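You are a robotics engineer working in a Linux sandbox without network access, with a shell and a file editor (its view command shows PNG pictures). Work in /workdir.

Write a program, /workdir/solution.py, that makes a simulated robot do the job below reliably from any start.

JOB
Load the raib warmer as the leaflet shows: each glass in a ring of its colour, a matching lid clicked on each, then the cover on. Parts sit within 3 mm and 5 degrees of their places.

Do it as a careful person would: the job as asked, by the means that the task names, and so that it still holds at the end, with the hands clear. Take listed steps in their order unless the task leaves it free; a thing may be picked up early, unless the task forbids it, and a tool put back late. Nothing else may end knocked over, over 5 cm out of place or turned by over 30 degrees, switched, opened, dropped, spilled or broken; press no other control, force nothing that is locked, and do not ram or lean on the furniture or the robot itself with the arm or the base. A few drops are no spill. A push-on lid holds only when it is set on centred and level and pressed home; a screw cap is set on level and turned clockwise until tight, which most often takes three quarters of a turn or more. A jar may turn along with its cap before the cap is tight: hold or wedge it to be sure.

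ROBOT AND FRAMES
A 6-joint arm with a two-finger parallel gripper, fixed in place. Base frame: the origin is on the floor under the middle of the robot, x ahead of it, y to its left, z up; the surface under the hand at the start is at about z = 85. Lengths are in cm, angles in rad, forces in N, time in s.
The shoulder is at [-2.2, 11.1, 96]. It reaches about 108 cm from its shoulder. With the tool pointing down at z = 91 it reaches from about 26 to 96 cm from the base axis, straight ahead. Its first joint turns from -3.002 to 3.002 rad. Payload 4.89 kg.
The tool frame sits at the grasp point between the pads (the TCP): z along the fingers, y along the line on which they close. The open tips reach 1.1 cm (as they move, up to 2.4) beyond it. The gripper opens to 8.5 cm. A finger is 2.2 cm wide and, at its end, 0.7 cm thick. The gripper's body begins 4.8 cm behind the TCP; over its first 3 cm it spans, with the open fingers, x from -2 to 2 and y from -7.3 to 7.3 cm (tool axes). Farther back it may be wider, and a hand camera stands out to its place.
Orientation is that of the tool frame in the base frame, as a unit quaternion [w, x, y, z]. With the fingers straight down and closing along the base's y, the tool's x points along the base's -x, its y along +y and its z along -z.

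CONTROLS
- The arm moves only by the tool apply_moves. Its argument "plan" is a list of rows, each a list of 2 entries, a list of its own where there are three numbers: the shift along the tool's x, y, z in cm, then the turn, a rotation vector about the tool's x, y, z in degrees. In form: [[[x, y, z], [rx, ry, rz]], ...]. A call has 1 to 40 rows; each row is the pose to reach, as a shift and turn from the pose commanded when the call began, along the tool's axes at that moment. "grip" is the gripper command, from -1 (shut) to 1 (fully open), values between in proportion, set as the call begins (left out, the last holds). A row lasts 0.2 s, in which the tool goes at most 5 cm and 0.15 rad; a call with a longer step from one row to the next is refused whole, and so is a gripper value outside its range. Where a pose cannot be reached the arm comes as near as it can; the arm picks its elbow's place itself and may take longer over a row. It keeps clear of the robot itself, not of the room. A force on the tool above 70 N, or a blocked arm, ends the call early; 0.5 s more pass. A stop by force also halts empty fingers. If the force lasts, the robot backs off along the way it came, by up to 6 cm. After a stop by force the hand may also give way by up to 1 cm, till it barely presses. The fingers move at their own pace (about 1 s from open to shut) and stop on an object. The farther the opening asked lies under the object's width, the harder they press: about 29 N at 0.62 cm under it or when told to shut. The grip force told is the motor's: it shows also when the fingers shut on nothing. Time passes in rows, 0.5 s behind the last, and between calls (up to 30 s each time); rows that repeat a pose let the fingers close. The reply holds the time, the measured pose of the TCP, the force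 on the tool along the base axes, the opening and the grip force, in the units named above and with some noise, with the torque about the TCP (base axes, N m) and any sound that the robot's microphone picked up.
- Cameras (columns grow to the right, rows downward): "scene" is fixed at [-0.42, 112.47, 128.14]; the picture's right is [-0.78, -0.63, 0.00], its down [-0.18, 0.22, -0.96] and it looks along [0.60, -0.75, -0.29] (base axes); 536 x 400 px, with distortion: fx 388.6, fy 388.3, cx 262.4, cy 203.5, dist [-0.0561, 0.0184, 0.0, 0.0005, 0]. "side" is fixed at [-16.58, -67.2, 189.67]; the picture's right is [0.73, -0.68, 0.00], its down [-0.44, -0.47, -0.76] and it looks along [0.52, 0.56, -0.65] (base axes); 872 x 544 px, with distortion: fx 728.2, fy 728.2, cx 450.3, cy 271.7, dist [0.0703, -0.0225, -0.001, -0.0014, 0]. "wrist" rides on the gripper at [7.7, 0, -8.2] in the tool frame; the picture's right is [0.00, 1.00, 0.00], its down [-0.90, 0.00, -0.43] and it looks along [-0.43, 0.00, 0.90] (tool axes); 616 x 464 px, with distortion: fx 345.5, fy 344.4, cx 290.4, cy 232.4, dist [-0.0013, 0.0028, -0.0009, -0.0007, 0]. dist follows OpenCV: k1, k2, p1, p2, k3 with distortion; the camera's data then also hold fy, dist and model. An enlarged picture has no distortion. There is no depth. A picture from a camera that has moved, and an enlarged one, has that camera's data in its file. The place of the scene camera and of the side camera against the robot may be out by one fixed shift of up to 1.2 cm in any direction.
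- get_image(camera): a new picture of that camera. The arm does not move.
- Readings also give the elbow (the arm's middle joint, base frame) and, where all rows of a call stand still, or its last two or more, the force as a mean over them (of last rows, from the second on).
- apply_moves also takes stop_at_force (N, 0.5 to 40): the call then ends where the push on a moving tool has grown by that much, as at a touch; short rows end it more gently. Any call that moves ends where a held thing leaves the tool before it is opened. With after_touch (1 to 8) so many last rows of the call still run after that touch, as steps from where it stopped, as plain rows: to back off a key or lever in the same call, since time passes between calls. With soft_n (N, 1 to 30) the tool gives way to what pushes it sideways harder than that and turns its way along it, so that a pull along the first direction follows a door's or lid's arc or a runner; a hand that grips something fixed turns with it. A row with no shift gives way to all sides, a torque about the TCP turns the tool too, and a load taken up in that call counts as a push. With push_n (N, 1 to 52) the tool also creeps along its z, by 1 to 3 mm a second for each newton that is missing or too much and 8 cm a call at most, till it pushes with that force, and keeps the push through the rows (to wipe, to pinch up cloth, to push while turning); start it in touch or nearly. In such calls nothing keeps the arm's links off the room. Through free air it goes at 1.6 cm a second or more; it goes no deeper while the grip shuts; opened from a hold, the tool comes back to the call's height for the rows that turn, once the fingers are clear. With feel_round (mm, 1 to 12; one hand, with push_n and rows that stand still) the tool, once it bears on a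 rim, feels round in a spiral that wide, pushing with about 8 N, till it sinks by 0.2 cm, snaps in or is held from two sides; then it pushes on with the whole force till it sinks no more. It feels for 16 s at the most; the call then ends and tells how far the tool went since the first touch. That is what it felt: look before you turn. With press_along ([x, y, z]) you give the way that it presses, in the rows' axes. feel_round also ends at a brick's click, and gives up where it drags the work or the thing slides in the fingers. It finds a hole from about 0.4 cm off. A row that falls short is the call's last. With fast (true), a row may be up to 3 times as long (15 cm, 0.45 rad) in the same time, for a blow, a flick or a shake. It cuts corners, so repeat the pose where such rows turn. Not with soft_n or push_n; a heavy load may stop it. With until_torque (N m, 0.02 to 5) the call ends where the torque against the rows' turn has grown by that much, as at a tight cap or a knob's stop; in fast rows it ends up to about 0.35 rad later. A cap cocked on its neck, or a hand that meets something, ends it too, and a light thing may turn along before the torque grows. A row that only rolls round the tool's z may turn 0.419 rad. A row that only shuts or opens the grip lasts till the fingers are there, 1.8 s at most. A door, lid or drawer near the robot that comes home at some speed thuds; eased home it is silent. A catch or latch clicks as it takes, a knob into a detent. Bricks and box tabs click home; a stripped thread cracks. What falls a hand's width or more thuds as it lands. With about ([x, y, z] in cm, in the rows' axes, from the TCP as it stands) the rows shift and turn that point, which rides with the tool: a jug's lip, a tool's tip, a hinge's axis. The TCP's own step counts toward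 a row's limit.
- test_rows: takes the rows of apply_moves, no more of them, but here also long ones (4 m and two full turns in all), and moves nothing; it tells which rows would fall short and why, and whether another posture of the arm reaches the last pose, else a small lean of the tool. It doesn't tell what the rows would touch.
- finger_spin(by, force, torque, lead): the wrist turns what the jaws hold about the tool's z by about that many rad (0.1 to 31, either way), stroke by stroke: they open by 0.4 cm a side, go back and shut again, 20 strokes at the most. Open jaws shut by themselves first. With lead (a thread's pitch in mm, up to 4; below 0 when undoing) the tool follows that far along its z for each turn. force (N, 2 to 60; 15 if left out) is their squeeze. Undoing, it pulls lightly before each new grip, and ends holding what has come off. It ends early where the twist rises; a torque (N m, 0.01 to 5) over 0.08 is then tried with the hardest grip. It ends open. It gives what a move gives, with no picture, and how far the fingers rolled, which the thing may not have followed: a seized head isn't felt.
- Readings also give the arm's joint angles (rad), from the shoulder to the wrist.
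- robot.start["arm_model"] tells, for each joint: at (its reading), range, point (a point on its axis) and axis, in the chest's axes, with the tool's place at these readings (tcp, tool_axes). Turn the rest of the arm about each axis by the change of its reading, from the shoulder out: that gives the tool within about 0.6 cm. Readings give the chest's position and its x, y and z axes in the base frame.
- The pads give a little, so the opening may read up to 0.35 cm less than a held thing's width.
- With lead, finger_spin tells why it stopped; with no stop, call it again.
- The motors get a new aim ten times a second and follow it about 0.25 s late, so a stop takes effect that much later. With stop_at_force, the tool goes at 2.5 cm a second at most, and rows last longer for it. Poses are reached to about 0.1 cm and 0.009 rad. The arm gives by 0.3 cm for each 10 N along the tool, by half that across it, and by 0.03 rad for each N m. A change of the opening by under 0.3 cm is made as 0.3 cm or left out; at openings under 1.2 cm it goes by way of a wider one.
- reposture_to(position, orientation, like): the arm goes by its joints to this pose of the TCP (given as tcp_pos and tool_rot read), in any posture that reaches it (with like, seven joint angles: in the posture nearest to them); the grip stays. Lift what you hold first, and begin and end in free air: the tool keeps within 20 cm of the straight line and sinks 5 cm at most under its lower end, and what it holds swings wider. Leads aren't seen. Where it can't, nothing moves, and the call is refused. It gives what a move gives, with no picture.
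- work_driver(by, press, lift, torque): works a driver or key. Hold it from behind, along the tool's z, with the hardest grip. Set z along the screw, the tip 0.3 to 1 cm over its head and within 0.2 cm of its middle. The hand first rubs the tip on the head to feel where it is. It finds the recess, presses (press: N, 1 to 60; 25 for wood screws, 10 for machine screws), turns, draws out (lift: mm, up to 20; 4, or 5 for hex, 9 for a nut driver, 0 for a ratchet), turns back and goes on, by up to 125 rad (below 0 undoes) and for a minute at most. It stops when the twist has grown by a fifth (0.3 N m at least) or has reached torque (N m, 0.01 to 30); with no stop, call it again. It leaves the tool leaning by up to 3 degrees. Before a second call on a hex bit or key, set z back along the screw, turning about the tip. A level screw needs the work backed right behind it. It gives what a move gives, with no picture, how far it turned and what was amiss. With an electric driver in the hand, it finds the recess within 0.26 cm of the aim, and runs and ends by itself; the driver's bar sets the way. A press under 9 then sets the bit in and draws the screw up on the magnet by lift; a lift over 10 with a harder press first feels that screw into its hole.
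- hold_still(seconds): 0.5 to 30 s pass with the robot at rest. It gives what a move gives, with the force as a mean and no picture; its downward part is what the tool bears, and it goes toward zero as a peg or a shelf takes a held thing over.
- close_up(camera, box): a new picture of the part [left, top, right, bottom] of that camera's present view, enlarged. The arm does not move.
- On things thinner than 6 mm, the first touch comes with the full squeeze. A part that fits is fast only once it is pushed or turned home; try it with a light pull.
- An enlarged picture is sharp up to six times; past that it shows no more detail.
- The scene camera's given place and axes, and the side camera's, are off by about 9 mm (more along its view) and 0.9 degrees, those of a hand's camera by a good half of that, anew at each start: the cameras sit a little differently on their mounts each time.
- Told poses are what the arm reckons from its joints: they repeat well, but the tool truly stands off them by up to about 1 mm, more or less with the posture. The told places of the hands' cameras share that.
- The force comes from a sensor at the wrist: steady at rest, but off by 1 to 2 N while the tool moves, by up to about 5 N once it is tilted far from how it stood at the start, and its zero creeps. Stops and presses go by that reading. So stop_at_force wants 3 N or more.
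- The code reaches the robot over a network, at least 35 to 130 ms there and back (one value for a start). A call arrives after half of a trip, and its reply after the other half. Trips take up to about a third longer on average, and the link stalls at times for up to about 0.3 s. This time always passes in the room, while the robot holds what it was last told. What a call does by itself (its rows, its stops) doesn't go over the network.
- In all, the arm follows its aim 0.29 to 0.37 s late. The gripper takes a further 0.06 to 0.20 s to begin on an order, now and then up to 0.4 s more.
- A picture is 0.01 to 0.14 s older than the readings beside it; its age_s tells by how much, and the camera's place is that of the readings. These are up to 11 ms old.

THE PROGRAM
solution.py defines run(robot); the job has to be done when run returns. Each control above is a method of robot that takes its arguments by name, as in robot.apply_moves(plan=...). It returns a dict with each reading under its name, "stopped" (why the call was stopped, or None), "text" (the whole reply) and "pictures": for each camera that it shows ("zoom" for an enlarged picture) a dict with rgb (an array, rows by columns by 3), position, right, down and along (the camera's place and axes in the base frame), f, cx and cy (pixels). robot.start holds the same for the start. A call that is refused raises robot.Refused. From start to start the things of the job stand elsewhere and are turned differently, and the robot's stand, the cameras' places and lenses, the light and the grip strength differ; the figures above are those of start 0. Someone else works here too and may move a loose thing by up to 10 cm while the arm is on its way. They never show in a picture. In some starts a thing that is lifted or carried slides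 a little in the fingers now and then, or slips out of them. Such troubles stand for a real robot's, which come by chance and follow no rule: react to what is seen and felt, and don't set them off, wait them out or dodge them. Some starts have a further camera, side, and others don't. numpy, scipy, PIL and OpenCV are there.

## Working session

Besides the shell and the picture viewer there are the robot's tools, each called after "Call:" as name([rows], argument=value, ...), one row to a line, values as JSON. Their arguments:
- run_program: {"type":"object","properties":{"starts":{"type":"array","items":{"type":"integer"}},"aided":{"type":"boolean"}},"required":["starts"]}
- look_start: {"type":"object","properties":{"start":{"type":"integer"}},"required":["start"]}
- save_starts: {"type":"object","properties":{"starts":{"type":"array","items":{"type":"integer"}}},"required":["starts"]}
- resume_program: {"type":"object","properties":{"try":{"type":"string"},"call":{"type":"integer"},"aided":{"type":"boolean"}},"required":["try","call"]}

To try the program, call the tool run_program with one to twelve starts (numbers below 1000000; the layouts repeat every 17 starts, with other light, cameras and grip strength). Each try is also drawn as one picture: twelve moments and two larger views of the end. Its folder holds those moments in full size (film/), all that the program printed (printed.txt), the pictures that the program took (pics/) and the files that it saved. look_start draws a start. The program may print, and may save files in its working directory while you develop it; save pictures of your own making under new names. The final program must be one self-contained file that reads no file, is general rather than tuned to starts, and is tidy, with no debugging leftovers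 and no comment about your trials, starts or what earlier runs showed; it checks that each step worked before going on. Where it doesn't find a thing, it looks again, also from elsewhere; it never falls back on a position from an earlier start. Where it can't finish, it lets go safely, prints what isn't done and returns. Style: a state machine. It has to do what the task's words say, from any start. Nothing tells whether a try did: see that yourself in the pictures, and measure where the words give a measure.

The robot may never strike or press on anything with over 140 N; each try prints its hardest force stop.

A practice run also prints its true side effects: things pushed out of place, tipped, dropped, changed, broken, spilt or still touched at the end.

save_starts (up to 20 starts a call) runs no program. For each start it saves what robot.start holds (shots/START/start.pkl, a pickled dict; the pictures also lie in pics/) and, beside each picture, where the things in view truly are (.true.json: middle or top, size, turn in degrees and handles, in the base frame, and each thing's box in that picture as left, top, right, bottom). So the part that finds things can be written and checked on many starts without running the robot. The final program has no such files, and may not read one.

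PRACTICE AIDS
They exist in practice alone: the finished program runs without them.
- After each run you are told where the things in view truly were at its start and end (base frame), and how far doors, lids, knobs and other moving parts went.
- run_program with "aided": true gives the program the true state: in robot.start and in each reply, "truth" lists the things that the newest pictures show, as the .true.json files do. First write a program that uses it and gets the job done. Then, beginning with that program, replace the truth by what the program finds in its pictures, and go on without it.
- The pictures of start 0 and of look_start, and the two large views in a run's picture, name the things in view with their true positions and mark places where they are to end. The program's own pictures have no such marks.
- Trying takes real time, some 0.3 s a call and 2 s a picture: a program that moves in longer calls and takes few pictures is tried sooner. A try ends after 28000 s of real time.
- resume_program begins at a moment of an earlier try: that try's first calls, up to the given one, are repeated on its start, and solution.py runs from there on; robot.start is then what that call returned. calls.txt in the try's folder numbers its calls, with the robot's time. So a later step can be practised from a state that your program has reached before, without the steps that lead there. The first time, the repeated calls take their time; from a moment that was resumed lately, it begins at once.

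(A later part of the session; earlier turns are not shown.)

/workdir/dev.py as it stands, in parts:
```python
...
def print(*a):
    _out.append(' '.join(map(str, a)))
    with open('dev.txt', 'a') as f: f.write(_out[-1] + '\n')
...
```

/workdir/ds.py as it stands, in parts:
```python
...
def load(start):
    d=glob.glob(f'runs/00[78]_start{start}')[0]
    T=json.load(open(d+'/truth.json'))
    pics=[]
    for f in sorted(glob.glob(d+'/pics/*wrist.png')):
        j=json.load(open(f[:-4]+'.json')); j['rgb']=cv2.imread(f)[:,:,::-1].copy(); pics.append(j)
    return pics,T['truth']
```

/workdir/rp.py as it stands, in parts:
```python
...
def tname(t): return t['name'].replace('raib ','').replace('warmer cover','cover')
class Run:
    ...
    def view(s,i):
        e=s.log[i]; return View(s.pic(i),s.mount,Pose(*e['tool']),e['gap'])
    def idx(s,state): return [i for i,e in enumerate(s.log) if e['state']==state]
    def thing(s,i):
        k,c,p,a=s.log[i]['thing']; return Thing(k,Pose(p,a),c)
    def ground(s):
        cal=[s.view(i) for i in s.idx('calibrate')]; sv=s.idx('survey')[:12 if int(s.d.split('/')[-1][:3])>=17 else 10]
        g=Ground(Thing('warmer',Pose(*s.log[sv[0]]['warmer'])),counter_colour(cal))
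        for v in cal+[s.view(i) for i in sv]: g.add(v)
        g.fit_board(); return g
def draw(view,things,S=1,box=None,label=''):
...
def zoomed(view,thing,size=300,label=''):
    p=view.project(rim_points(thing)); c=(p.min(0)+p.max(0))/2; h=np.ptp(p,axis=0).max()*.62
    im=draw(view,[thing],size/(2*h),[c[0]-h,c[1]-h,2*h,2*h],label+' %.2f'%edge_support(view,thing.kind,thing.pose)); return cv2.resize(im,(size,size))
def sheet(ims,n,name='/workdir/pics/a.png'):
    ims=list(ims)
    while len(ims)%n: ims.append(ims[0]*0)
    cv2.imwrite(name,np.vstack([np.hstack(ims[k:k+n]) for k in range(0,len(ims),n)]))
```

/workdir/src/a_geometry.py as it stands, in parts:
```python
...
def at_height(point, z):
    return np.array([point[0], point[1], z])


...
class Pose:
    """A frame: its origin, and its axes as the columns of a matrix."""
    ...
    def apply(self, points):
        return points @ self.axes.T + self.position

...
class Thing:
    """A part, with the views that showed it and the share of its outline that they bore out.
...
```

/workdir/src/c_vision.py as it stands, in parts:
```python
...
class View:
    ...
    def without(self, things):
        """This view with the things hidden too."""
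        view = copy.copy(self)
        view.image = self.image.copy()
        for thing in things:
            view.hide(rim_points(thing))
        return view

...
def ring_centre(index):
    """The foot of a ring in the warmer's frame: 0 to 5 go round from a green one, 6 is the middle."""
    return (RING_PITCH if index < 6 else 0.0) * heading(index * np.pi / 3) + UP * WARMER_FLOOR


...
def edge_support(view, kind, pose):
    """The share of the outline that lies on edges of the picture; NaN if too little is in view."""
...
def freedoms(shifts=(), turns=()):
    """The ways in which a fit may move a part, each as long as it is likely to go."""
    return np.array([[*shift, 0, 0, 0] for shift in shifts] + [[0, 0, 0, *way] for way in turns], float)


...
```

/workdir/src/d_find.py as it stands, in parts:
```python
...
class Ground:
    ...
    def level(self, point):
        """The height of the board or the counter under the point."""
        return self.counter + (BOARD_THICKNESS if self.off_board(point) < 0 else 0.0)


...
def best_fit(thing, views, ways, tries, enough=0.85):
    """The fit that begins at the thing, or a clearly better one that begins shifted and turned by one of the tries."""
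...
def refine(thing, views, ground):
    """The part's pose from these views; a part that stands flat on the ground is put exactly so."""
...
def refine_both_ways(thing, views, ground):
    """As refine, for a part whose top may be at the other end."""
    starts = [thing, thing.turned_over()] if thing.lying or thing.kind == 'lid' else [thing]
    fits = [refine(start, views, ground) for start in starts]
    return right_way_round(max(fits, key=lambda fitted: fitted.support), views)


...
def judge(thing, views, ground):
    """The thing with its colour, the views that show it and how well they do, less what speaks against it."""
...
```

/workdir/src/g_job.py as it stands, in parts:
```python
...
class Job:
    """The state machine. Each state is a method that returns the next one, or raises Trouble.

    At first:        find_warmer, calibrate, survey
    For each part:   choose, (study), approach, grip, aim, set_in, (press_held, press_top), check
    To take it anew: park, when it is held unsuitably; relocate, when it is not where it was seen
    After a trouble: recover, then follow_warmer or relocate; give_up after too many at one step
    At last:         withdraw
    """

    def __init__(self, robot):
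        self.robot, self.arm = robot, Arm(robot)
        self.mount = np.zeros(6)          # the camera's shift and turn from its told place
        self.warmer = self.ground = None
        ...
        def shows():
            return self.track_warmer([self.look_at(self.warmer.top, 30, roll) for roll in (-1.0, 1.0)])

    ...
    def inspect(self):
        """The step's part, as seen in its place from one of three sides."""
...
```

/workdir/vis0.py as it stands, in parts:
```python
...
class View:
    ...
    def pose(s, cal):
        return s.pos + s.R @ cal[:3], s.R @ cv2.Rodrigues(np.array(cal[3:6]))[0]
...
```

```bash
cd /workdir && sed -n '280,297p' src/g_job.py; cat > t71.py <<'EOF'
from rp import *
from multiprocessing import Pool
def one(d):
    try: R=Run(d.split('/')[-1])
    except Exception as e: return None
    I=[i for i,e in enumerate(R.log) if e['state']=='check' and e['step'][0]=='cover']
    if not I: return None
    i=I[0]; e=R.log[i]; v=R.view(i); W=Thing('warmer',Pose(*e['warmer']))
    T={tname(t):np.array(t['centre']) for t in e['truth']}
    tr=(T['cover']-T['warmer'])[:2]
    seat=Thing('cover',Pose(W.pose.apply(ring_centre(6)),np.eye(3)))
    ways=freedoms([*SIDEWAYS*0.5,UP*0.3],SIDEWAYS*0.02)
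    c=best_fit(seat,[v],ways,freedoms(SIDEWAYS*0.3))
    m=best_fit(replace(W,kind='loaded'),[v],freedoms(SIDEWAYS*0.5,[UP*0.03]),freedoms(SIDEWAYS*0.5))
    c2=best_fit(seat,[v],freedoms(SIDEWAYS*0.5),freedoms(SIDEWAYS*0.3))
    return d[-12:],tr,(c.top-seat.top)[:2],(c.middle-m.middle)[:2],(c2.middle-m.middle)[:2],(c2.middle-W.middle)[:2],c.support,c2.support,m.support
D=sorted(glob.glob('runs/02[4569]*')+glob.glob('runs/031*'))
out=[o for o in Pool(4).map(one,D) if o]
for o in out: print(o[0],o[1],*[x-o[1] for x in o[2:6]],np.round(o[6:],2))
for k in range(2,6):
    E=np.array([np.linalg.norm(o[k]-o[1]) for o in out]); M=np.array([np.linalg.norm(o[k]) for o in out]); print(k,'rms %.3f max %.3f'%(np.sqrt((E**2).mean()),E.max()),'meas max',np.sort(M)[-5:])
EOF
python3 t71.py
```

```text
    def seen_again(self, thing):
        """Whether the part is just a loaded part or a ring, taken for a part at another height."""
        rings = [Thing('lid', Pose(self.warmer.pose.apply(ring_centre(ring)), np.eye(3)), ring_colour(ring))
                 for kind, ring in self.to_do if kind == 'glass']
        return any(flat_distance(view.carried_to(end, other.top[2]), other.top) < 1.2
                   for other in self.loaded + rings if other.name == thing.name
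                   for view in thing.views[:1] for end in (thing.top, thing.pose.position))

    def sunk(self, thing):
        """Whether the part would reach into the ground, the warmer or what is loaded."""
        level = self.ground.counter + BOARD_THICKNESS * (self.ground.off_board(thing.middle) < -1.5)
        ends = self.warmer.pose.local(np.array([thing.pose.position, thing.top]))
        in_warmer = (np.hypot(ends[:, 0], ends[:, 1]) < SIZE['warmer'][0] - 0.3) & (ends[:, 2] < WARMER_FLOOR - 0.5)
        return in_warmer.any() or thing.lowest < level - 0.8 or gap_to(thing.middle[None], solids(self.loaded)) < -0.3

    def leans_on_nothing(self, thing):
        """Whether the part is a tilted lid with neither the board's edge nor another part near it."""
024_start155 [-0.1  0.1] [-0.1  -0.05] [-0.11 -0.06] [ 0.1  -0.03] [ 0.12 -0.01] [0.59 0.5  0.85]
024_start156 [0.1 0.1] [-0.03 -0.08] [-0.01 -0.03] [-0.01 -0.03] [-0.04 -0.07] [0.56 0.58 0.87]
024_start157 [0.  0.3] [-0.11 -0.19] [-0.13 -0.12] [-0.04  0.05] [-0.    0.01] [0.61 0.53 0.83]
024_start158 [0. 0.] [ 0.05 -0.05] [ 0.03 -0.04] [ 0.06 -0.03] [ 0.11 -0.04] [0.59 0.62 0.89]
024_start160 [0. 0.] [-0.1   0.13] [-0.05  0.2 ] [-0.03 -0.  ] [-0.05  0.02] [0.63 0.52 0.88]
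024_start161 [0.  0.3] [ 0.02 -0.1 ] [-0.03 -0.04] [ 0.02 -0.03] [ 0.05 -0.09] [0.6  0.58 0.88]
024_start162 [0.1 0.1] [-0.18 -0.17] [-0.15 -0.14] [-0.01 -0.05] [-0.02 -0.  ] [0.61 0.62 0.88]
024_start163 [0.  0.1] [-0.02 -0.14] [-0.   -0.09] [ 0.05 -0.08] [ 0.08 -0.12] [0.51 0.46 0.86]
024_start164 [ 0.  -0.1] [-0.13  0.1 ] [-0.07  0.07] [ 0.05 -0.02] [ 0.05 -0.03] [0.59 0.6  0.89]
024_start167 [ 0.1 -0.1] [-0.14  0.03] [-0.12 -0.04] [-0.06 -0.01] [-0.07  0.  ] [0.62 0.47 0.86]
025_start159 [ 0.  -0.1] [-0.01 -0.  ] [0.   0.02] [0.   0.02] [-0.02  0.01] [0.58 0.56 0.87]
025_start166 [0.1 0. ] [-0.2  -0.03] [-0.15 -0.02] [-0.11 -0.03] [-0.13 -0.04] [0.54 0.47 0.8 ]
025_start168 [0.  0.2] [ 0.01 -0.19] [ 0.03 -0.11] [ 0.02 -0.11] [-0.01 -0.15] [0.62 0.53 0.88]
025_start170 [0.  0.1] [ 0.03 -0.08] [ 0.04 -0.04] [ 0.03 -0.05] [ 0.01 -0.06] [0.6  0.52 0.84]
025_start171 [-0.1 -0.1] [0.07 0.07] [0.06 0.04] [0.02 0.02] [0.05 0.02] [0.6  0.5  0.86]
025_start172 [0.1 0. ] [-0.16  0.01] [-0.1  -0.02] [-0.01 -0.01] [-0.    0.01] [0.58 0.57 0.87]
025_start173 [ 0.2 -0.1] [-0.18  0.12] [-0.14  0.09] [-0.13  0.08] [-0.19  0.1 ] [0.62 0.59 0.87]
025_start174 [0.2 0.2] [-0.26 -0.09] [-0.21 -0.07] [-0.09 -0.  ] [-0.09  0.02] [0.52 0.53 0.84]
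025_start175 [0. 0.] [-0.06  0.02] [-0.02 -0.02] [-0.03 -0.02] [-0.06  0.01] [0.58 0.53 0.88]
025_start176 [-0.1  0.2] [-0.03 -0.18] [-0.06 -0.09] [0.07 0.06] [ 0.11 -0.01] [0.52 0.5  0.82]
025_start177 [ 0.2 -0.1] [-0.29  0.11] [-0.2  0.1] [-0.09  0.01] [-0.12 -0.01] [0.57 0.52 0.88]
026_start169 [-0.1  0. ] [ 0.09 -0.02] [ 0.06 -0.03] [ 0.04 -0.02] [0.05 0.  ] [0.61 0.6  0.87]
026_start178 [0.1 0.1] [-0.15 -0.04] [-0.06 -0.02] [-0.01 -0.02] [-0.03 -0.05] [0.57 0.59 0.88]
026_start179 [0. 0.] [0.02 0.04] [-0.02  0.02] [-0.02  0.03] [0.01 0.04] [0.57 0.6  0.89]
026_start180 [-0.2 -0.1] [0.02 0.02] [ 0.04 -0.01] [ 0.04 -0.01] [0.02 0.01] [0.57 0.57 0.88]
026_start181 [ 0.  -0.1] [ 0.05 -0.01] [0.04 0.02] [-0.01 -0.01] [ 0.01 -0.04] [0.6  0.64 0.88]
026_start182 [0.  0.1] [-0.18  0.06] [-0.2   0.06] [ 0.03 -0.  ] [ 0.02 -0.04] [0.58 0.45 0.87]
026_start183 [0.  0.1] [-0.2  -0.09] [-0.18 -0.08] [-0.07 -0.04] [-0.06 -0.05] [0.54 0.45 0.83]
026_start184 [-0.2  0.1] [ 0.11 -0.06] [ 0.04 -0.04] [ 0.11 -0.02] [ 0.15 -0.05] [0.55 0.51 0.86]
026_start185 [-0.2  0. ] [ 0.18 -0.08] [ 0.12 -0.04] [ 0.12 -0.04] [ 0.16 -0.07] [0.59 0.55 0.86]
026_start186 [0.1 0. ] [-0.08 -0.03] [-0.06 -0.04] [-0.04 -0.02] [-0.04  0.  ] [0.56 0.57 0.87]
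026_start187 [0.1 0.1] [-0.18  0.04] [-0.14  0.01] [ 0.06 -0.05] [ 0.03 -0.08] [0.58 0.49 0.86]
026_start188 [-0.1  0. ] [ 0.09 -0.05] [0.05 0.02] [0.05 0.01] [ 0.08 -0.03] [0.54 0.52 0.87]
029_start201 [-0.1 -0.1] [0.08 0.05] [0.08 0.05] [0.08 0.05] [0.07 0.05] [0.61 0.54 0.85]
029_start211 [0.1 0.1] [-0.04 -0.11] [-0.03 -0.1 ] [-0.05 -0.1 ] [-0.06 -0.11] [0.53 0.49 0.86]
029_start212 [0. 0.] [ 0.01 -0.07] [ 0.01 -0.08] [ 0.02 -0.07] [ 0.01 -0.06] [0.61 0.59 0.89]
029_start213 [0.  0.1] [-0.01 -0.05] [-0.  0.] [-0.01 -0.  ] [-0.02 -0.05] [0.58 0.55 0.89]
029_start214 [0.1 0. ] [-0.04 -0.01] [-0.05 -0.02] [-0.05 -0.02] [-0.04 -0.  ] [0.59 0.58 0.88]
029_start215 [-0.1  0.1] [-0.19 -0.14] [-0.17 -0.11] [0.04 0.01] [0.04 0.  ] [0.54 0.47 0.87]
029_start216 [0. 0.] [ 0.06 -0.03] [ 0.04 -0.01] [ 0.03 -0.  ] [ 0.04 -0.01] [0.57 0.54 0.87]
029_start223 [-0.1 -0.1] [-0.16  0.08] [-0.15  0.05] [0.05 0.02] [0.05 0.02] [0.63 0.56 0.83]
029_start224 [ 0.1 -0.1] [-0.01  0.05] [-0.03  0.03] [-0.02  0.01] [0.   0.02] [0.59 0.52 0.86]
029_start225 [0. 0.] [ 0.05 -0.01] [ 0.05 -0.  ] [0.05 0.  ] [ 0.04 -0.01] [0.54 0.53 0.88]
029_start226 [-0.2  0. ] [0.07 0.21] [0.06 0.17] [0.07 0.04] [0.07 0.08] [0.62 0.46 0.88]
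029_start227 [0.1 0.1] [-0.03 -0.09] [-0.04 -0.05] [-0.04 -0.05] [-0.02 -0.07] [0.57 0.61 0.87]
031_start236 [0.1 0. ] [-0.24  0.1 ] [-0.26  0.04] [-0.1   0.01] [-0.1   0.01] [0.61 0.47 0.85]
031_start253 [0. 0.] [ 0.06 -0.03] [ 0.04 -0.06] [ 0.02 -0.06] [ 0.02 -0.03] [0.63 0.59 0.87]
031_start270 [0.  0.1] [ 0.01 -0.02] [ 0.01 -0.01] [ 0.   -0.01] [-0.01 -0.01] [0.56 0.51 0.86]
031_start287 [-0.1  0.1] [ 0.09 -0.12] [ 0.09 -0.1 ] [ 0.08 -0.1 ] [ 0.08 -0.11] [0.6  0.58 0.89]
031_start304 [ 0.  -0.1] [-0.18  0.12] [-0.2   0.08] [-0.14  0.09] [-0.13  0.08] [0.64 0.48 0.87]
031_start321 [ 0.1 -0.1] [-0.19  0.03] [-0.12  0.03] [-0.01  0.01] [-0.01 -0.01] [0.58 0.59 0.86]
2 rms 0.154 max 0.310 meas max [0.21 0.25 0.25 0.27 0.29]
3 rms 0.125 max 0.263 meas max [0.22 0.26 0.26 0.26 0.27]
4 rms 0.074 max 0.162 meas max [0.2  0.23 0.26 0.27 0.36]
5 rms 0.089 max 0.211 meas max [0.19 0.2  0.22 0.24 0.31]
```

```bash
cd /workdir && cat > t72.py <<'EOF'
from rp import *
from multiprocessing import Pool
_o=outline
SIZE['brim']=SIZE['cover']
def outline(view,kind,pose):
    if kind!='brim': return _o(view,kind,pose)
    r=_o(view,'cover',pose); return r[r[:,2]<5]
def one(d):
    try: R=Run(d.split('/')[-1])
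    except Exception as e: return None
    I=[i for i,e in enumerate(R.log) if e['state']=='check' and e['step'][0]=='cover']
    if not I: return None
    i=I[0]; e=R.log[i]; v=R.view(i); W=Thing('warmer',Pose(*e['warmer']))
    T={tname(t):np.array(t['centre']) for t in e['truth']}
    tr=(T['cover']-T['warmer'])[:2]
    seat=Thing('cover',Pose(W.pose.apply(ring_centre(6)),np.eye(3)))
    ways=freedoms([*SIDEWAYS*0.5,UP*0.3],SIDEWAYS*0.02)
    c=best_fit(seat,[v],ways,freedoms(SIDEWAYS*0.3))
    m=best_fit(replace(W,kind='loaded'),[v],freedoms(SIDEWAYS*0.5,[UP*0.03]),freedoms(SIDEWAYS*0.5))
    c2=best_fit(seat,[v],freedoms(SIDEWAYS*0.5),freedoms(SIDEWAYS*0.3))
    c3=best_fit(replace(seat,kind='brim'),[v],freedoms(SIDEWAYS*0.5),freedoms(SIDEWAYS*0.3))
    c4=best_fit(seat,[v],freedoms([*SIDEWAYS*0.5,UP*0.3]),freedoms(SIDEWAYS*0.3))
    if d.endswith(('157','174','226','182')): cv2.imwrite('pics/cov_%s.png'%d[-3:],draw(v,[c2],2,[100,30,400,400]))
    return d[-12:],tr,(c.pose.position-m.middle)[:2],(c2.middle-m.middle)[:2],(c3.middle-m.middle)[:2],(c4.middle-m.middle)[:2],c.support,c2.support,c3.support,c4.support,np.degrees(c.tilt),c4.top[2]-seat.top[2]
D=sorted(glob.glob('runs/02[4569]*')+glob.glob('runs/031*'))
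out=[o for o in Pool(4).map(one,D) if o]
print(np.array([o[6:] for o in out]).min(0),np.array([o[6:] for o in out]).mean(0),np.array([o[6:] for o in out]).max(0))
for k in range(2,6):
    E=np.array([np.linalg.norm(o[k]-o[1]) for o in out]); M=np.array([np.linalg.norm(o[k]) for o in out]); print(k,'rms %.3f max %.3f'%(np.sqrt((E**2).mean()),E.max()),'meas max',np.sort(M)[-5:])
sheet([cv2.imread('pics/cov_%s.png'%k) for k in ('157','182')],2)
EOF
python3 t72.py
```

```text
[ 0.51  0.45  0.45  0.48  0.02 -0.14] [0.58 0.54 0.54 0.56 0.37 0.05] [0.64 0.64 0.64 0.65 1.14 0.29]
2 rms 0.116 max 0.302 meas max [0.25 0.26 0.26 0.26 0.3 ]
3 rms 0.074 max 0.162 meas max [0.2  0.23 0.26 0.27 0.36]
4 rms 0.074 max 0.162 meas max [0.2  0.23 0.26 0.27 0.36]
5 rms 0.122 max 0.310 meas max [0.22 0.22 0.23 0.27 0.27]
```

View /workdir/pics/a.png

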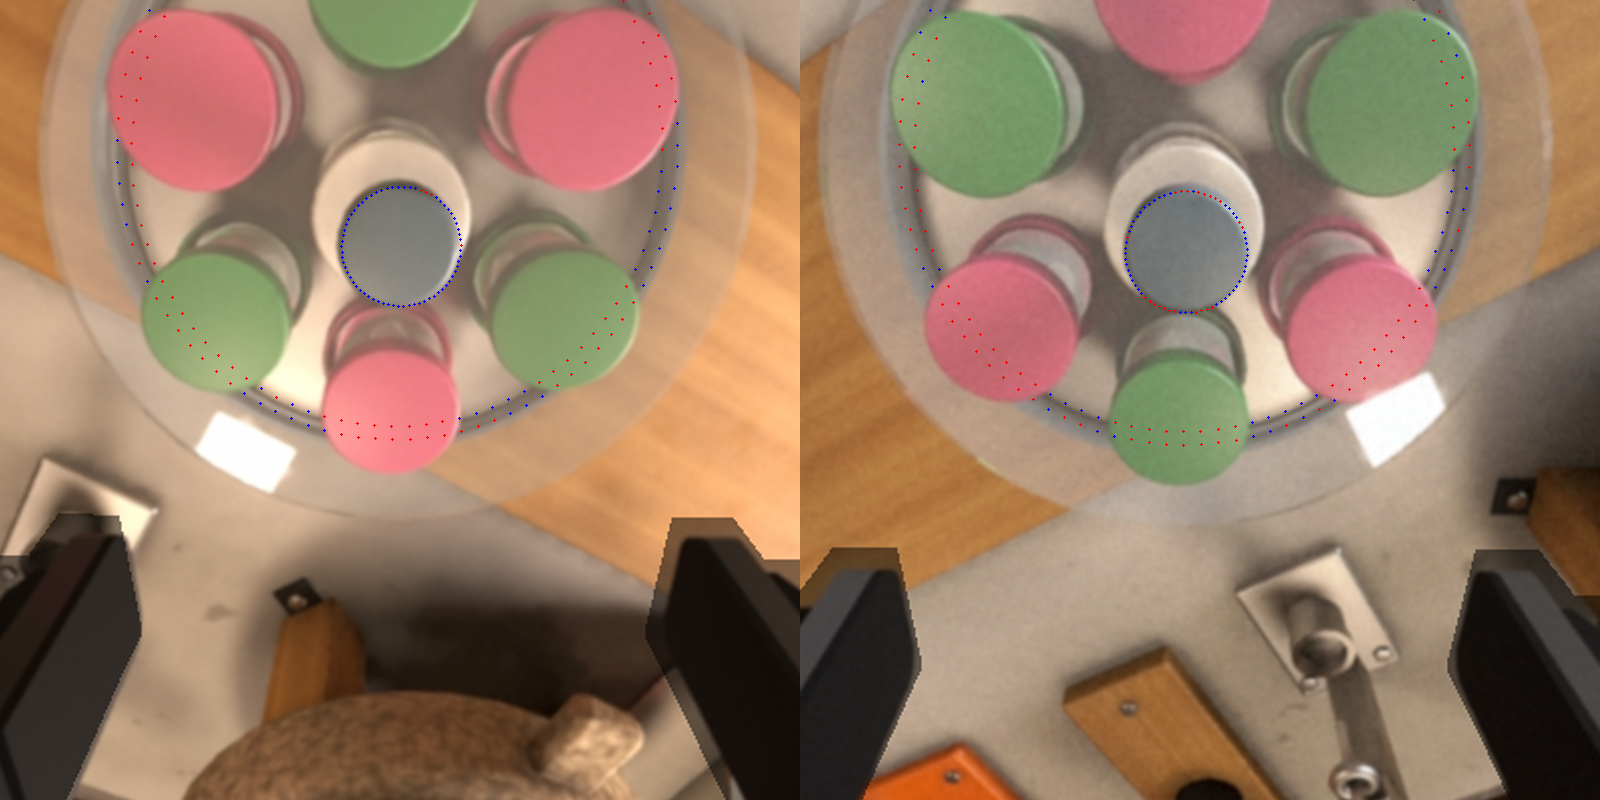

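```bash
cd /workdir && cat > t73.py <<'EOF'
import glob,pickle,re,numpy as np
H=[]
for d in sorted(glob.glob('runs/02[69]*')+glob.glob('runs/031*')):
    S=pickle.load(open(d+'/snaps.pkl','rb'))['snaps']; s=[x for x in S if x['state']=='set_in' and len(x['done'])==14]
    if not s: continue
    s=s[-1]; L=open(d+'/dev.txt').read().split('\n')
    l=[x for x in L if re.match(r'\s+~ %d '%(s['n']+2),x)]
    if not l: continue
    z=float(re.search(r'\[(.*?)\]',l[0]).group(1).split()[2]); p,a=s['hold']
    H.append(z-p@(-a[:,2])-s['goal'][2])
print(np.round(np.sort(H),2))
EOF
python3 t73.py
cat > t74.py <<'EOF'
from rp import *
R=Run('031_start236'); g=R.ground()
I=R.idx('relocate')[:3]; V=[R.view(i) for i in I]
ims=[]
for p in ([62.1,-35.6],[63.55,-42.5]):
    t=Thing('glass',Pose(np.array([*p,g.counter+1.2]),np.eye(3)))
    t=judge(refine(t,[v for v in V if v.shows(t.middle)],g),V,g); print(t.name,t.support,t.middle,[edge_support(v,'glass',t.pose) for v in V])
    ims+=[zoomed(v,t) for v in V]
S=R.idx('study')[:3]; W=[R.view(i) for i in S]; th=R.thing(S[0])
a=refine_both_ways(th,W,g); print(a.support,a.middle,np.degrees(a.tilt))
t=Thing('glass',Pose(at_height(th.middle,g.level(th.middle)),np.eye(3))); b=refine(t,W,g); print(b.support,b.middle)
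ims+=[zoomed(v,a) for v in W]+[zoomed(v,b) for v in W]
sheet(ims,6)
EOF
python3 t74.py
```

```text
[-0.15 -0.13 -0.12 -0.1  -0.1  -0.1  -0.1  -0.1  -0.09 -0.09 -0.09 -0.08
 -0.08 -0.08 -0.08 -0.08 -0.08 -0.07 -0.07 -0.07 -0.05 -0.05 -0.05 -0.03
 -0.02  0.02  0.05  0.08  0.1   0.61]
pink glass 0.5799325127899647 [ 62.17 -35.54  89.46] [0.6599325127899647, nan, nan]
green glass 0.7927340475481803 [ 63.55 -42.38  89.46] [0.8160569098812563, 0.7694111852151042, nan]
0.5148756072005147 [ 63.92 -42.04  89.17] 87.02312243059356
0.7002244266466452 [ 63.53 -42.47  89.46]
```

View /workdir/pics/a.png

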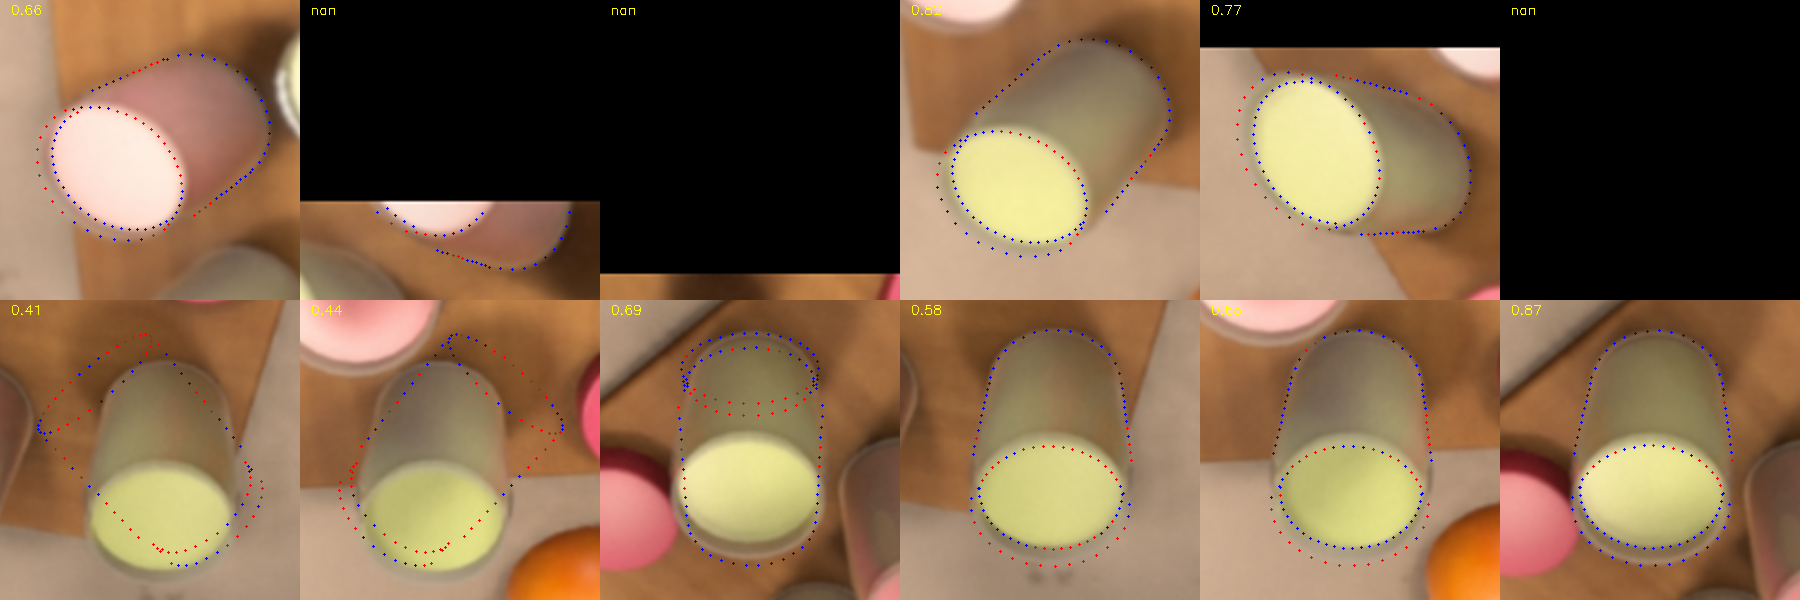

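```bash
cd /workdir && cat runs/0[123]*/printed.txt runs/0[123]*/dev.txt 2>/dev/null | grep -E '^(cover|white|pink|green)( glass| lid)?: ' | sed 's/(stopped in row [0-9]*: /(/; s/^\(white\|pink\|green\) //; s/closed to .*/closed/' | cut -c1-70 | sort | uniq -c | sort -rn; grep -l '^cover: ' runs/0[123]*/dev.txt runs/0[123]*/printed.txt; ls -d runs/0[123]* | wc -l; grep -n 'def \|^class ' src/g_job.py | wc -l
```

```text
     25 lid: it was not found
     25 glass: it cannot be taken so that it fits its place
     18 glass: the arm was stopped (the held thing left the tool; the commande
     17 glass: it was not found
     15 lid: the arm fell short of its way
     15 lid: it bears on the rim
     14 lid: the hand has no room to take it
     13 lid: it cannot be taken so that it fits its place
     11 glass: it bears on the rim
      9 lid: its glass is not where it was
      8 glass: the views of the warmer do not agree
      6 glass: the arm was stopped (the force on the tool changed by as much a
      5 glass: there is no room to set it down
      4 lid: the arm was stopped (the held thing left the tool; the commanded 
      3 lid: the fingers closed
      3 glass: it was not set down
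      2 lid: row 1 steps farther than a row can; nothing moved
      2 lid: it is not where it was seen
      2 glass: the fingers closed
      2 cover: the arm was stopped (the held thing left the tool; the commande
      1 lid: the arm was stopped (the force on the tool passed its limit at 73
      1 cover: the warmer was not found
runs/013_start100/dev.txt
runs/017_start133/dev.txt
runs/021_start129/dev.txt
120
61
```

```bash
cd /workdir && for d in runs/017_start133 runs/021_start129; do echo $d; grep -B5 -A22 '^cover: ' $d/dev.txt | cut -c1-180; done
```

```text
runs/017_start133
approach [392] 0.2s cover [74.08 37.08 91.32] err [-0.12  0.08  0.12] tilt 0/0
   ~ 397 [74.13 37.07 96.68] F [-0.3, 0.7, 0.8] gap 4.73 []
   there True s0.68 moved [-0.    0.04 -0.01] err [-0.12  0.12  0.12] tilt 0/0
   ~ 400 [ 74.08  37.05 100.7 ] F [-0.5, 0.5, 0.2] gap 0.0 ['stopped in row 2: the held thing left the tool; the commande']
TROUBLE in grip call 400 the arm was stopped (stopped in row 2: the held thing left the tool; the commanded pose is now the measured one)
cover: the arm was stopped (stopped in row 2: the held thing left the tool; the commanded pose is now the measured one)
recover [400] 0.0s 
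relocate [402] 0.7s 
      cover s0.74 [74.19 37.18 91.32] tilt 0
   there True s0.84 moved [ 0.03 -0.   -0.  ] err [-0.08  0.08  0.12] tilt 0/0
approach [409] 0.2s cover [74.22 37.18 91.32] err [-0.08  0.08  0.12] tilt 0/0
   ~ 414 [74.23 37.19 96.68] F [-0.5, 0.6, 0.4] gap 4.68 []
   there True s0.58 moved [-0.05 -0.03 -0.01] err [-0.13  0.04  0.11] tilt 0/0
grip [411] 0.2s gap 3.33 lean 0 pitch 0 roll -61
   hold s0.62 change [ 0.12 -0.   -0.02] 0.3 err [-0.04  0.02  0.1 ] tilt 0/0
   warmer True s0.73 moved [-0.05 -0.    0.  ] err [-0.12  0.07  0.07] tilt 0/0
aim [417] 0.3s goal [74.08 11.57 89.47]
   ~ 421 [74.19 11.72 99.91] F [-1.0, 0.9, 0.0] gap 3.33 ['stopped in row 12:']
set_in [419] 0.0s 
   inspect s0.61 off [-0.01  0.16 -0.01] err [-0.12  0.03  0.11] tilt 0/0
check [424] 0.1s 
withdraw [426] 0.0s 
END done 15 calls 427 clock 805.4
runs/021_start129
approach [506] 0.1s cover [69.18 46.9  91.28] err [-0.02 -0.1   0.08] tilt 0/0
   ~ 511 [69.19 46.88 96.57] F [0.4, -0.5, 0.0] gap 4.72 []
   there True s0.65 moved [-0.04  0.03 -0.01] err [-0.06 -0.07  0.07] tilt 0/0
   ~ 514 [ 69.16  46.88 100.58] F [0.5, -0.3, -1.0] gap 0.0 ['stopped in row 2: the held thing left the tool; the commande']
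TROUBLE in grip call 514 the arm was stopped (stopped in row 2: the held thing left the tool; the commanded pose is now the measured one)
cover: the arm was stopped (stopped in row 2: the held thing left the tool; the commanded pose is now the measured one)
recover [514] 0.0s 
relocate [516] 0.4s 
      cover s0.76 [69.16 46.71 91.29] tilt 0
   there True s0.83 moved [ 0.05 -0.01 -0.  ] err [ 0.01 -0.1   0.08] tilt 0/0
approach [523] 0.1s cover [69.21 46.7  91.28] err [ 0.01 -0.1   0.08] tilt 0/0
   ~ 528 [69.21 46.66 96.67] F [-0.1, -0.3, -0.3] gap 4.67 []
   there True s0.62 moved [-0.01 -0.09 -0.01] err [-0.   -0.19  0.08] tilt 0/0
grip [525] 0.1s gap 3.35 lean 0 pitch 0 roll -63
   hold s0.74 change [-0.13 -0.    0.04] 0.3 err [-0.03 -0.2  -0.01] tilt 1/0
   warmer True s0.71 moved [-0.03 -0.06  0.  ] err [-0.06 -0.19  0.04] tilt 0/0
aim [531] 0.2s goal [69.14 21.31 89.44]
   ~ 535 [69.1  21.29 99.91] F [0.3, -0.4, -2.2] gap 3.35 ['stopped in row 13:']
set_in [533] 0.0s 
   inspect s0.61 off [-0.05  0.02 -0.02] err [-0.02 -0.08  0.07] tilt 0/0
check [538] 0.1s 
withdraw [540] 0.0s 
END done 15 calls 541 clock 1082.1
```

```bash
cd /workdir && cat > t75.py <<'EOF'
from rp import *
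from multiprocessing import Pool
def one(d):
    try: R=Run(d.split('/')[-1])
    except Exception as e: return None
    I=[i for i,e in enumerate(R.log) if e['state']=='check' and e['step'][0]=='cover']
    if not I: return None
    i=I[0]; e=R.log[i]; v=R.view(i); W=Thing('warmer',Pose(*e['warmer']))
    T={tname(t):np.array(t['centre']) for t in e['truth']}
    tr=(T['cover']-T['warmer'])[:2]
    seat=Thing('cover',Pose(W.pose.apply(ring_centre(6)),np.eye(3)))
    u=v.without([Thing('lid',Pose(W.pose.apply(ring_centre(r)+UP*LID_SEAT),np.eye(3))) for r in range(6)])
    ways=freedoms([*SIDEWAYS*0.5,UP*0.3],SIDEWAYS*0.02)
    m=best_fit(replace(W,kind='loaded'),[v],freedoms(SIDEWAYS*0.5,[UP*0.03]),freedoms(SIDEWAYS*0.5))
    mu=best_fit(replace(W,kind='loaded'),[u],freedoms(SIDEWAYS*0.5,[UP*0.03]),freedoms(SIDEWAYS*0.5))
    c=best_fit(seat,[u],ways,freedoms(SIDEWAYS*0.3))
    c2=best_fit(seat,[u],freedoms(SIDEWAYS*0.5),freedoms(SIDEWAYS*0.3))
    return d[-12:],tr,(c2.middle-m.middle)[:2],(c2.middle-mu.middle)[:2],(c2.middle-W.middle)[:2],(c.middle-m.middle)[:2],(c.pose.position-m.middle)[:2],c.support,c2.support,mu.support
D=sorted(glob.glob('runs/02[4569]*')+glob.glob('runs/031*'))
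out=[o for o in Pool(4).map(one,D) if o]
print(np.array([o[7:] for o in out]).min(0),np.array([o[7:] for o in out]).mean(0),np.array([o[7:] for o in out]).max(0))
for k in range(2,7):
    E=np.array([np.linalg.norm(o[k]-o[1]) for o in out]); M=np.array([np.linalg.norm(o[k]) for o in out]); j=np.argsort(M)[-7:]; print(k,'rms %.3f max %.3f'%(np.sqrt((E**2).mean()),E.max()),'meas max',M[j],np.array([np.linalg.norm(out[x][1]) for x in j]))
EOF
python3 t75.py
```

```text
[0.68 0.65 0.75] [0.83 0.77 0.88] [0.91 0.88 0.95]
2 rms 0.095 max 0.317 meas max [0.18 0.18 0.2  0.22 0.26 0.28 0.35] [0.1  0.2  0.22 0.28 0.22 0.3  0.3 ]
3 rms 0.094 max 0.303 meas max [0.19 0.19 0.2  0.23 0.3  0.31 0.38] [0.22 0.2  0.1  0.28 0.3  0.22 0.3 ]
4 rms 0.107 max 0.329 meas max [0.18 0.18 0.19 0.2  0.22 0.24 0.31] [0.1  0.2  0.22 0.22 0.3  0.28 0.3 ]
5 rms 0.145 max 0.397 meas max [0.22 0.22 0.25 0.26 0.28 0.28 0.31] [0.14 0.1  0.14 0.3  0.22 0.1  0.14]
6 rms 0.160 max 0.417 meas max [0.3  0.3  0.31 0.32 0.35 0.36 0.39] [0.1  0.14 0.1  0.14 0.1  0.22 0.14]
```

```bash
cd /workdir && cat >> t75.py <<'EOF'
for o in out:
    if np.linalg.norm(o[1])>0.19 or np.linalg.norm(o[3]-o[1])>0.14: print(o[0],o[1],o[2],o[3],np.round(o[7:],2))
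EOF
python3 t75.py | tail -n +7
```

```text
024_start157 [0.  0.3] [-0.03  0.35] [-0.04  0.38] [0.86 0.83 0.81]
024_start161 [0.  0.3] [0.03 0.28] [0.01 0.3 ] [0.85 0.81 0.92]
024_start163 [0.  0.1] [-0.09 -0.  ] [-0.12  0.  ] [0.73 0.66 0.86]
025_start168 [0.  0.2] [0.03 0.09] [0.05 0.1 ] [0.84 0.75 0.86]
025_start173 [ 0.2 -0.1] [ 0.08 -0.02] [ 0.13 -0.05] [0.89 0.88 0.93]
025_start174 [0.2 0.2] [0.12 0.19] [0.13 0.19] [0.88 0.76 0.79]
025_start176 [-0.1  0.2] [-0.03  0.26] [-0.07  0.3 ] [0.68 0.71 0.8 ]
025_start177 [ 0.2 -0.1] [-0.08  0.04] [-0.07  0.04] [0.86 0.77 0.92]
026_start180 [-0.2 -0.1] [-0.16 -0.11] [-0.15 -0.11] [0.82 0.82 0.89]
026_start183 [0.  0.1] [-0.18  0.02] [-0.2   0.01] [0.75 0.71 0.82]
026_start184 [-0.2  0.1] [-0.09  0.09] [-0.12  0.09] [0.88 0.76 0.87]
026_start185 [-0.2  0. ] [-0.07 -0.04] [-0.03 -0.01] [0.84 0.8  0.75]
029_start226 [-0.2  0. ] [-0.18 -0.05] [-0.18 -0.05] [0.81 0.72 0.91]
031_start236 [0.1 0. ] [-0.04  0.  ] [-0.05  0.  ] [0.82 0.71 0.89]
031_start304 [ 0.  -0.1] [-0.15 -0.01] [-0.13 -0.02] [0.85 0.72 0.91]
```

```bash
cd /workdir && cat ed.py && python3 - <<'EOF'
from ed import *
f='g_job' if False else 'src/g_job.py'
import inspect; print(inspect.getsource(sub))
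EOF
```

```text
def sub(f,a,b):
    f={'a':'src/a_geometry.py','b':'src/b_hand.py','c':'src/c_vision.py','d':'src/d_find.py','e':'src/e_arm.py','f':'src/f_plan.py','g':'src/g_job.py'}.get(f,f)
    s=open(f).read(); assert s.count(a)==1,(f,a,s.count(a)); open(f,'w').write(s.replace(a,b))
def between(f,a,b,new):
    f={'a':'src/a_geometry.py','b':'src/b_hand.py','c':'src/c_vision.py','d':'src/d_find.py','e':'src/e_arm.py','f':'src/f_plan.py','g':'src/g_job.py'}.get(f,f)
    s=open(f).read(); assert s.count(a)==1,(f,a,s.count(a)); i=s.index(a); j=s.index(b,i+1) if b else len(s); open(f,'w').write(s[:i]+new+s[j:])
def sub(f,a,b):
    f={'a':'src/a_geometry.py','b':'src/b_hand.py','c':'src/c_vision.py','d':'src/d_find.py','e':'src/e_arm.py','f':'src/f_plan.py','g':'src/g_job.py'}.get(f,f)
    s=open(f).read(); assert s.count(a)==1,(f,a,s.count(a)); open(f,'w').write(s.replace(a,b))
```

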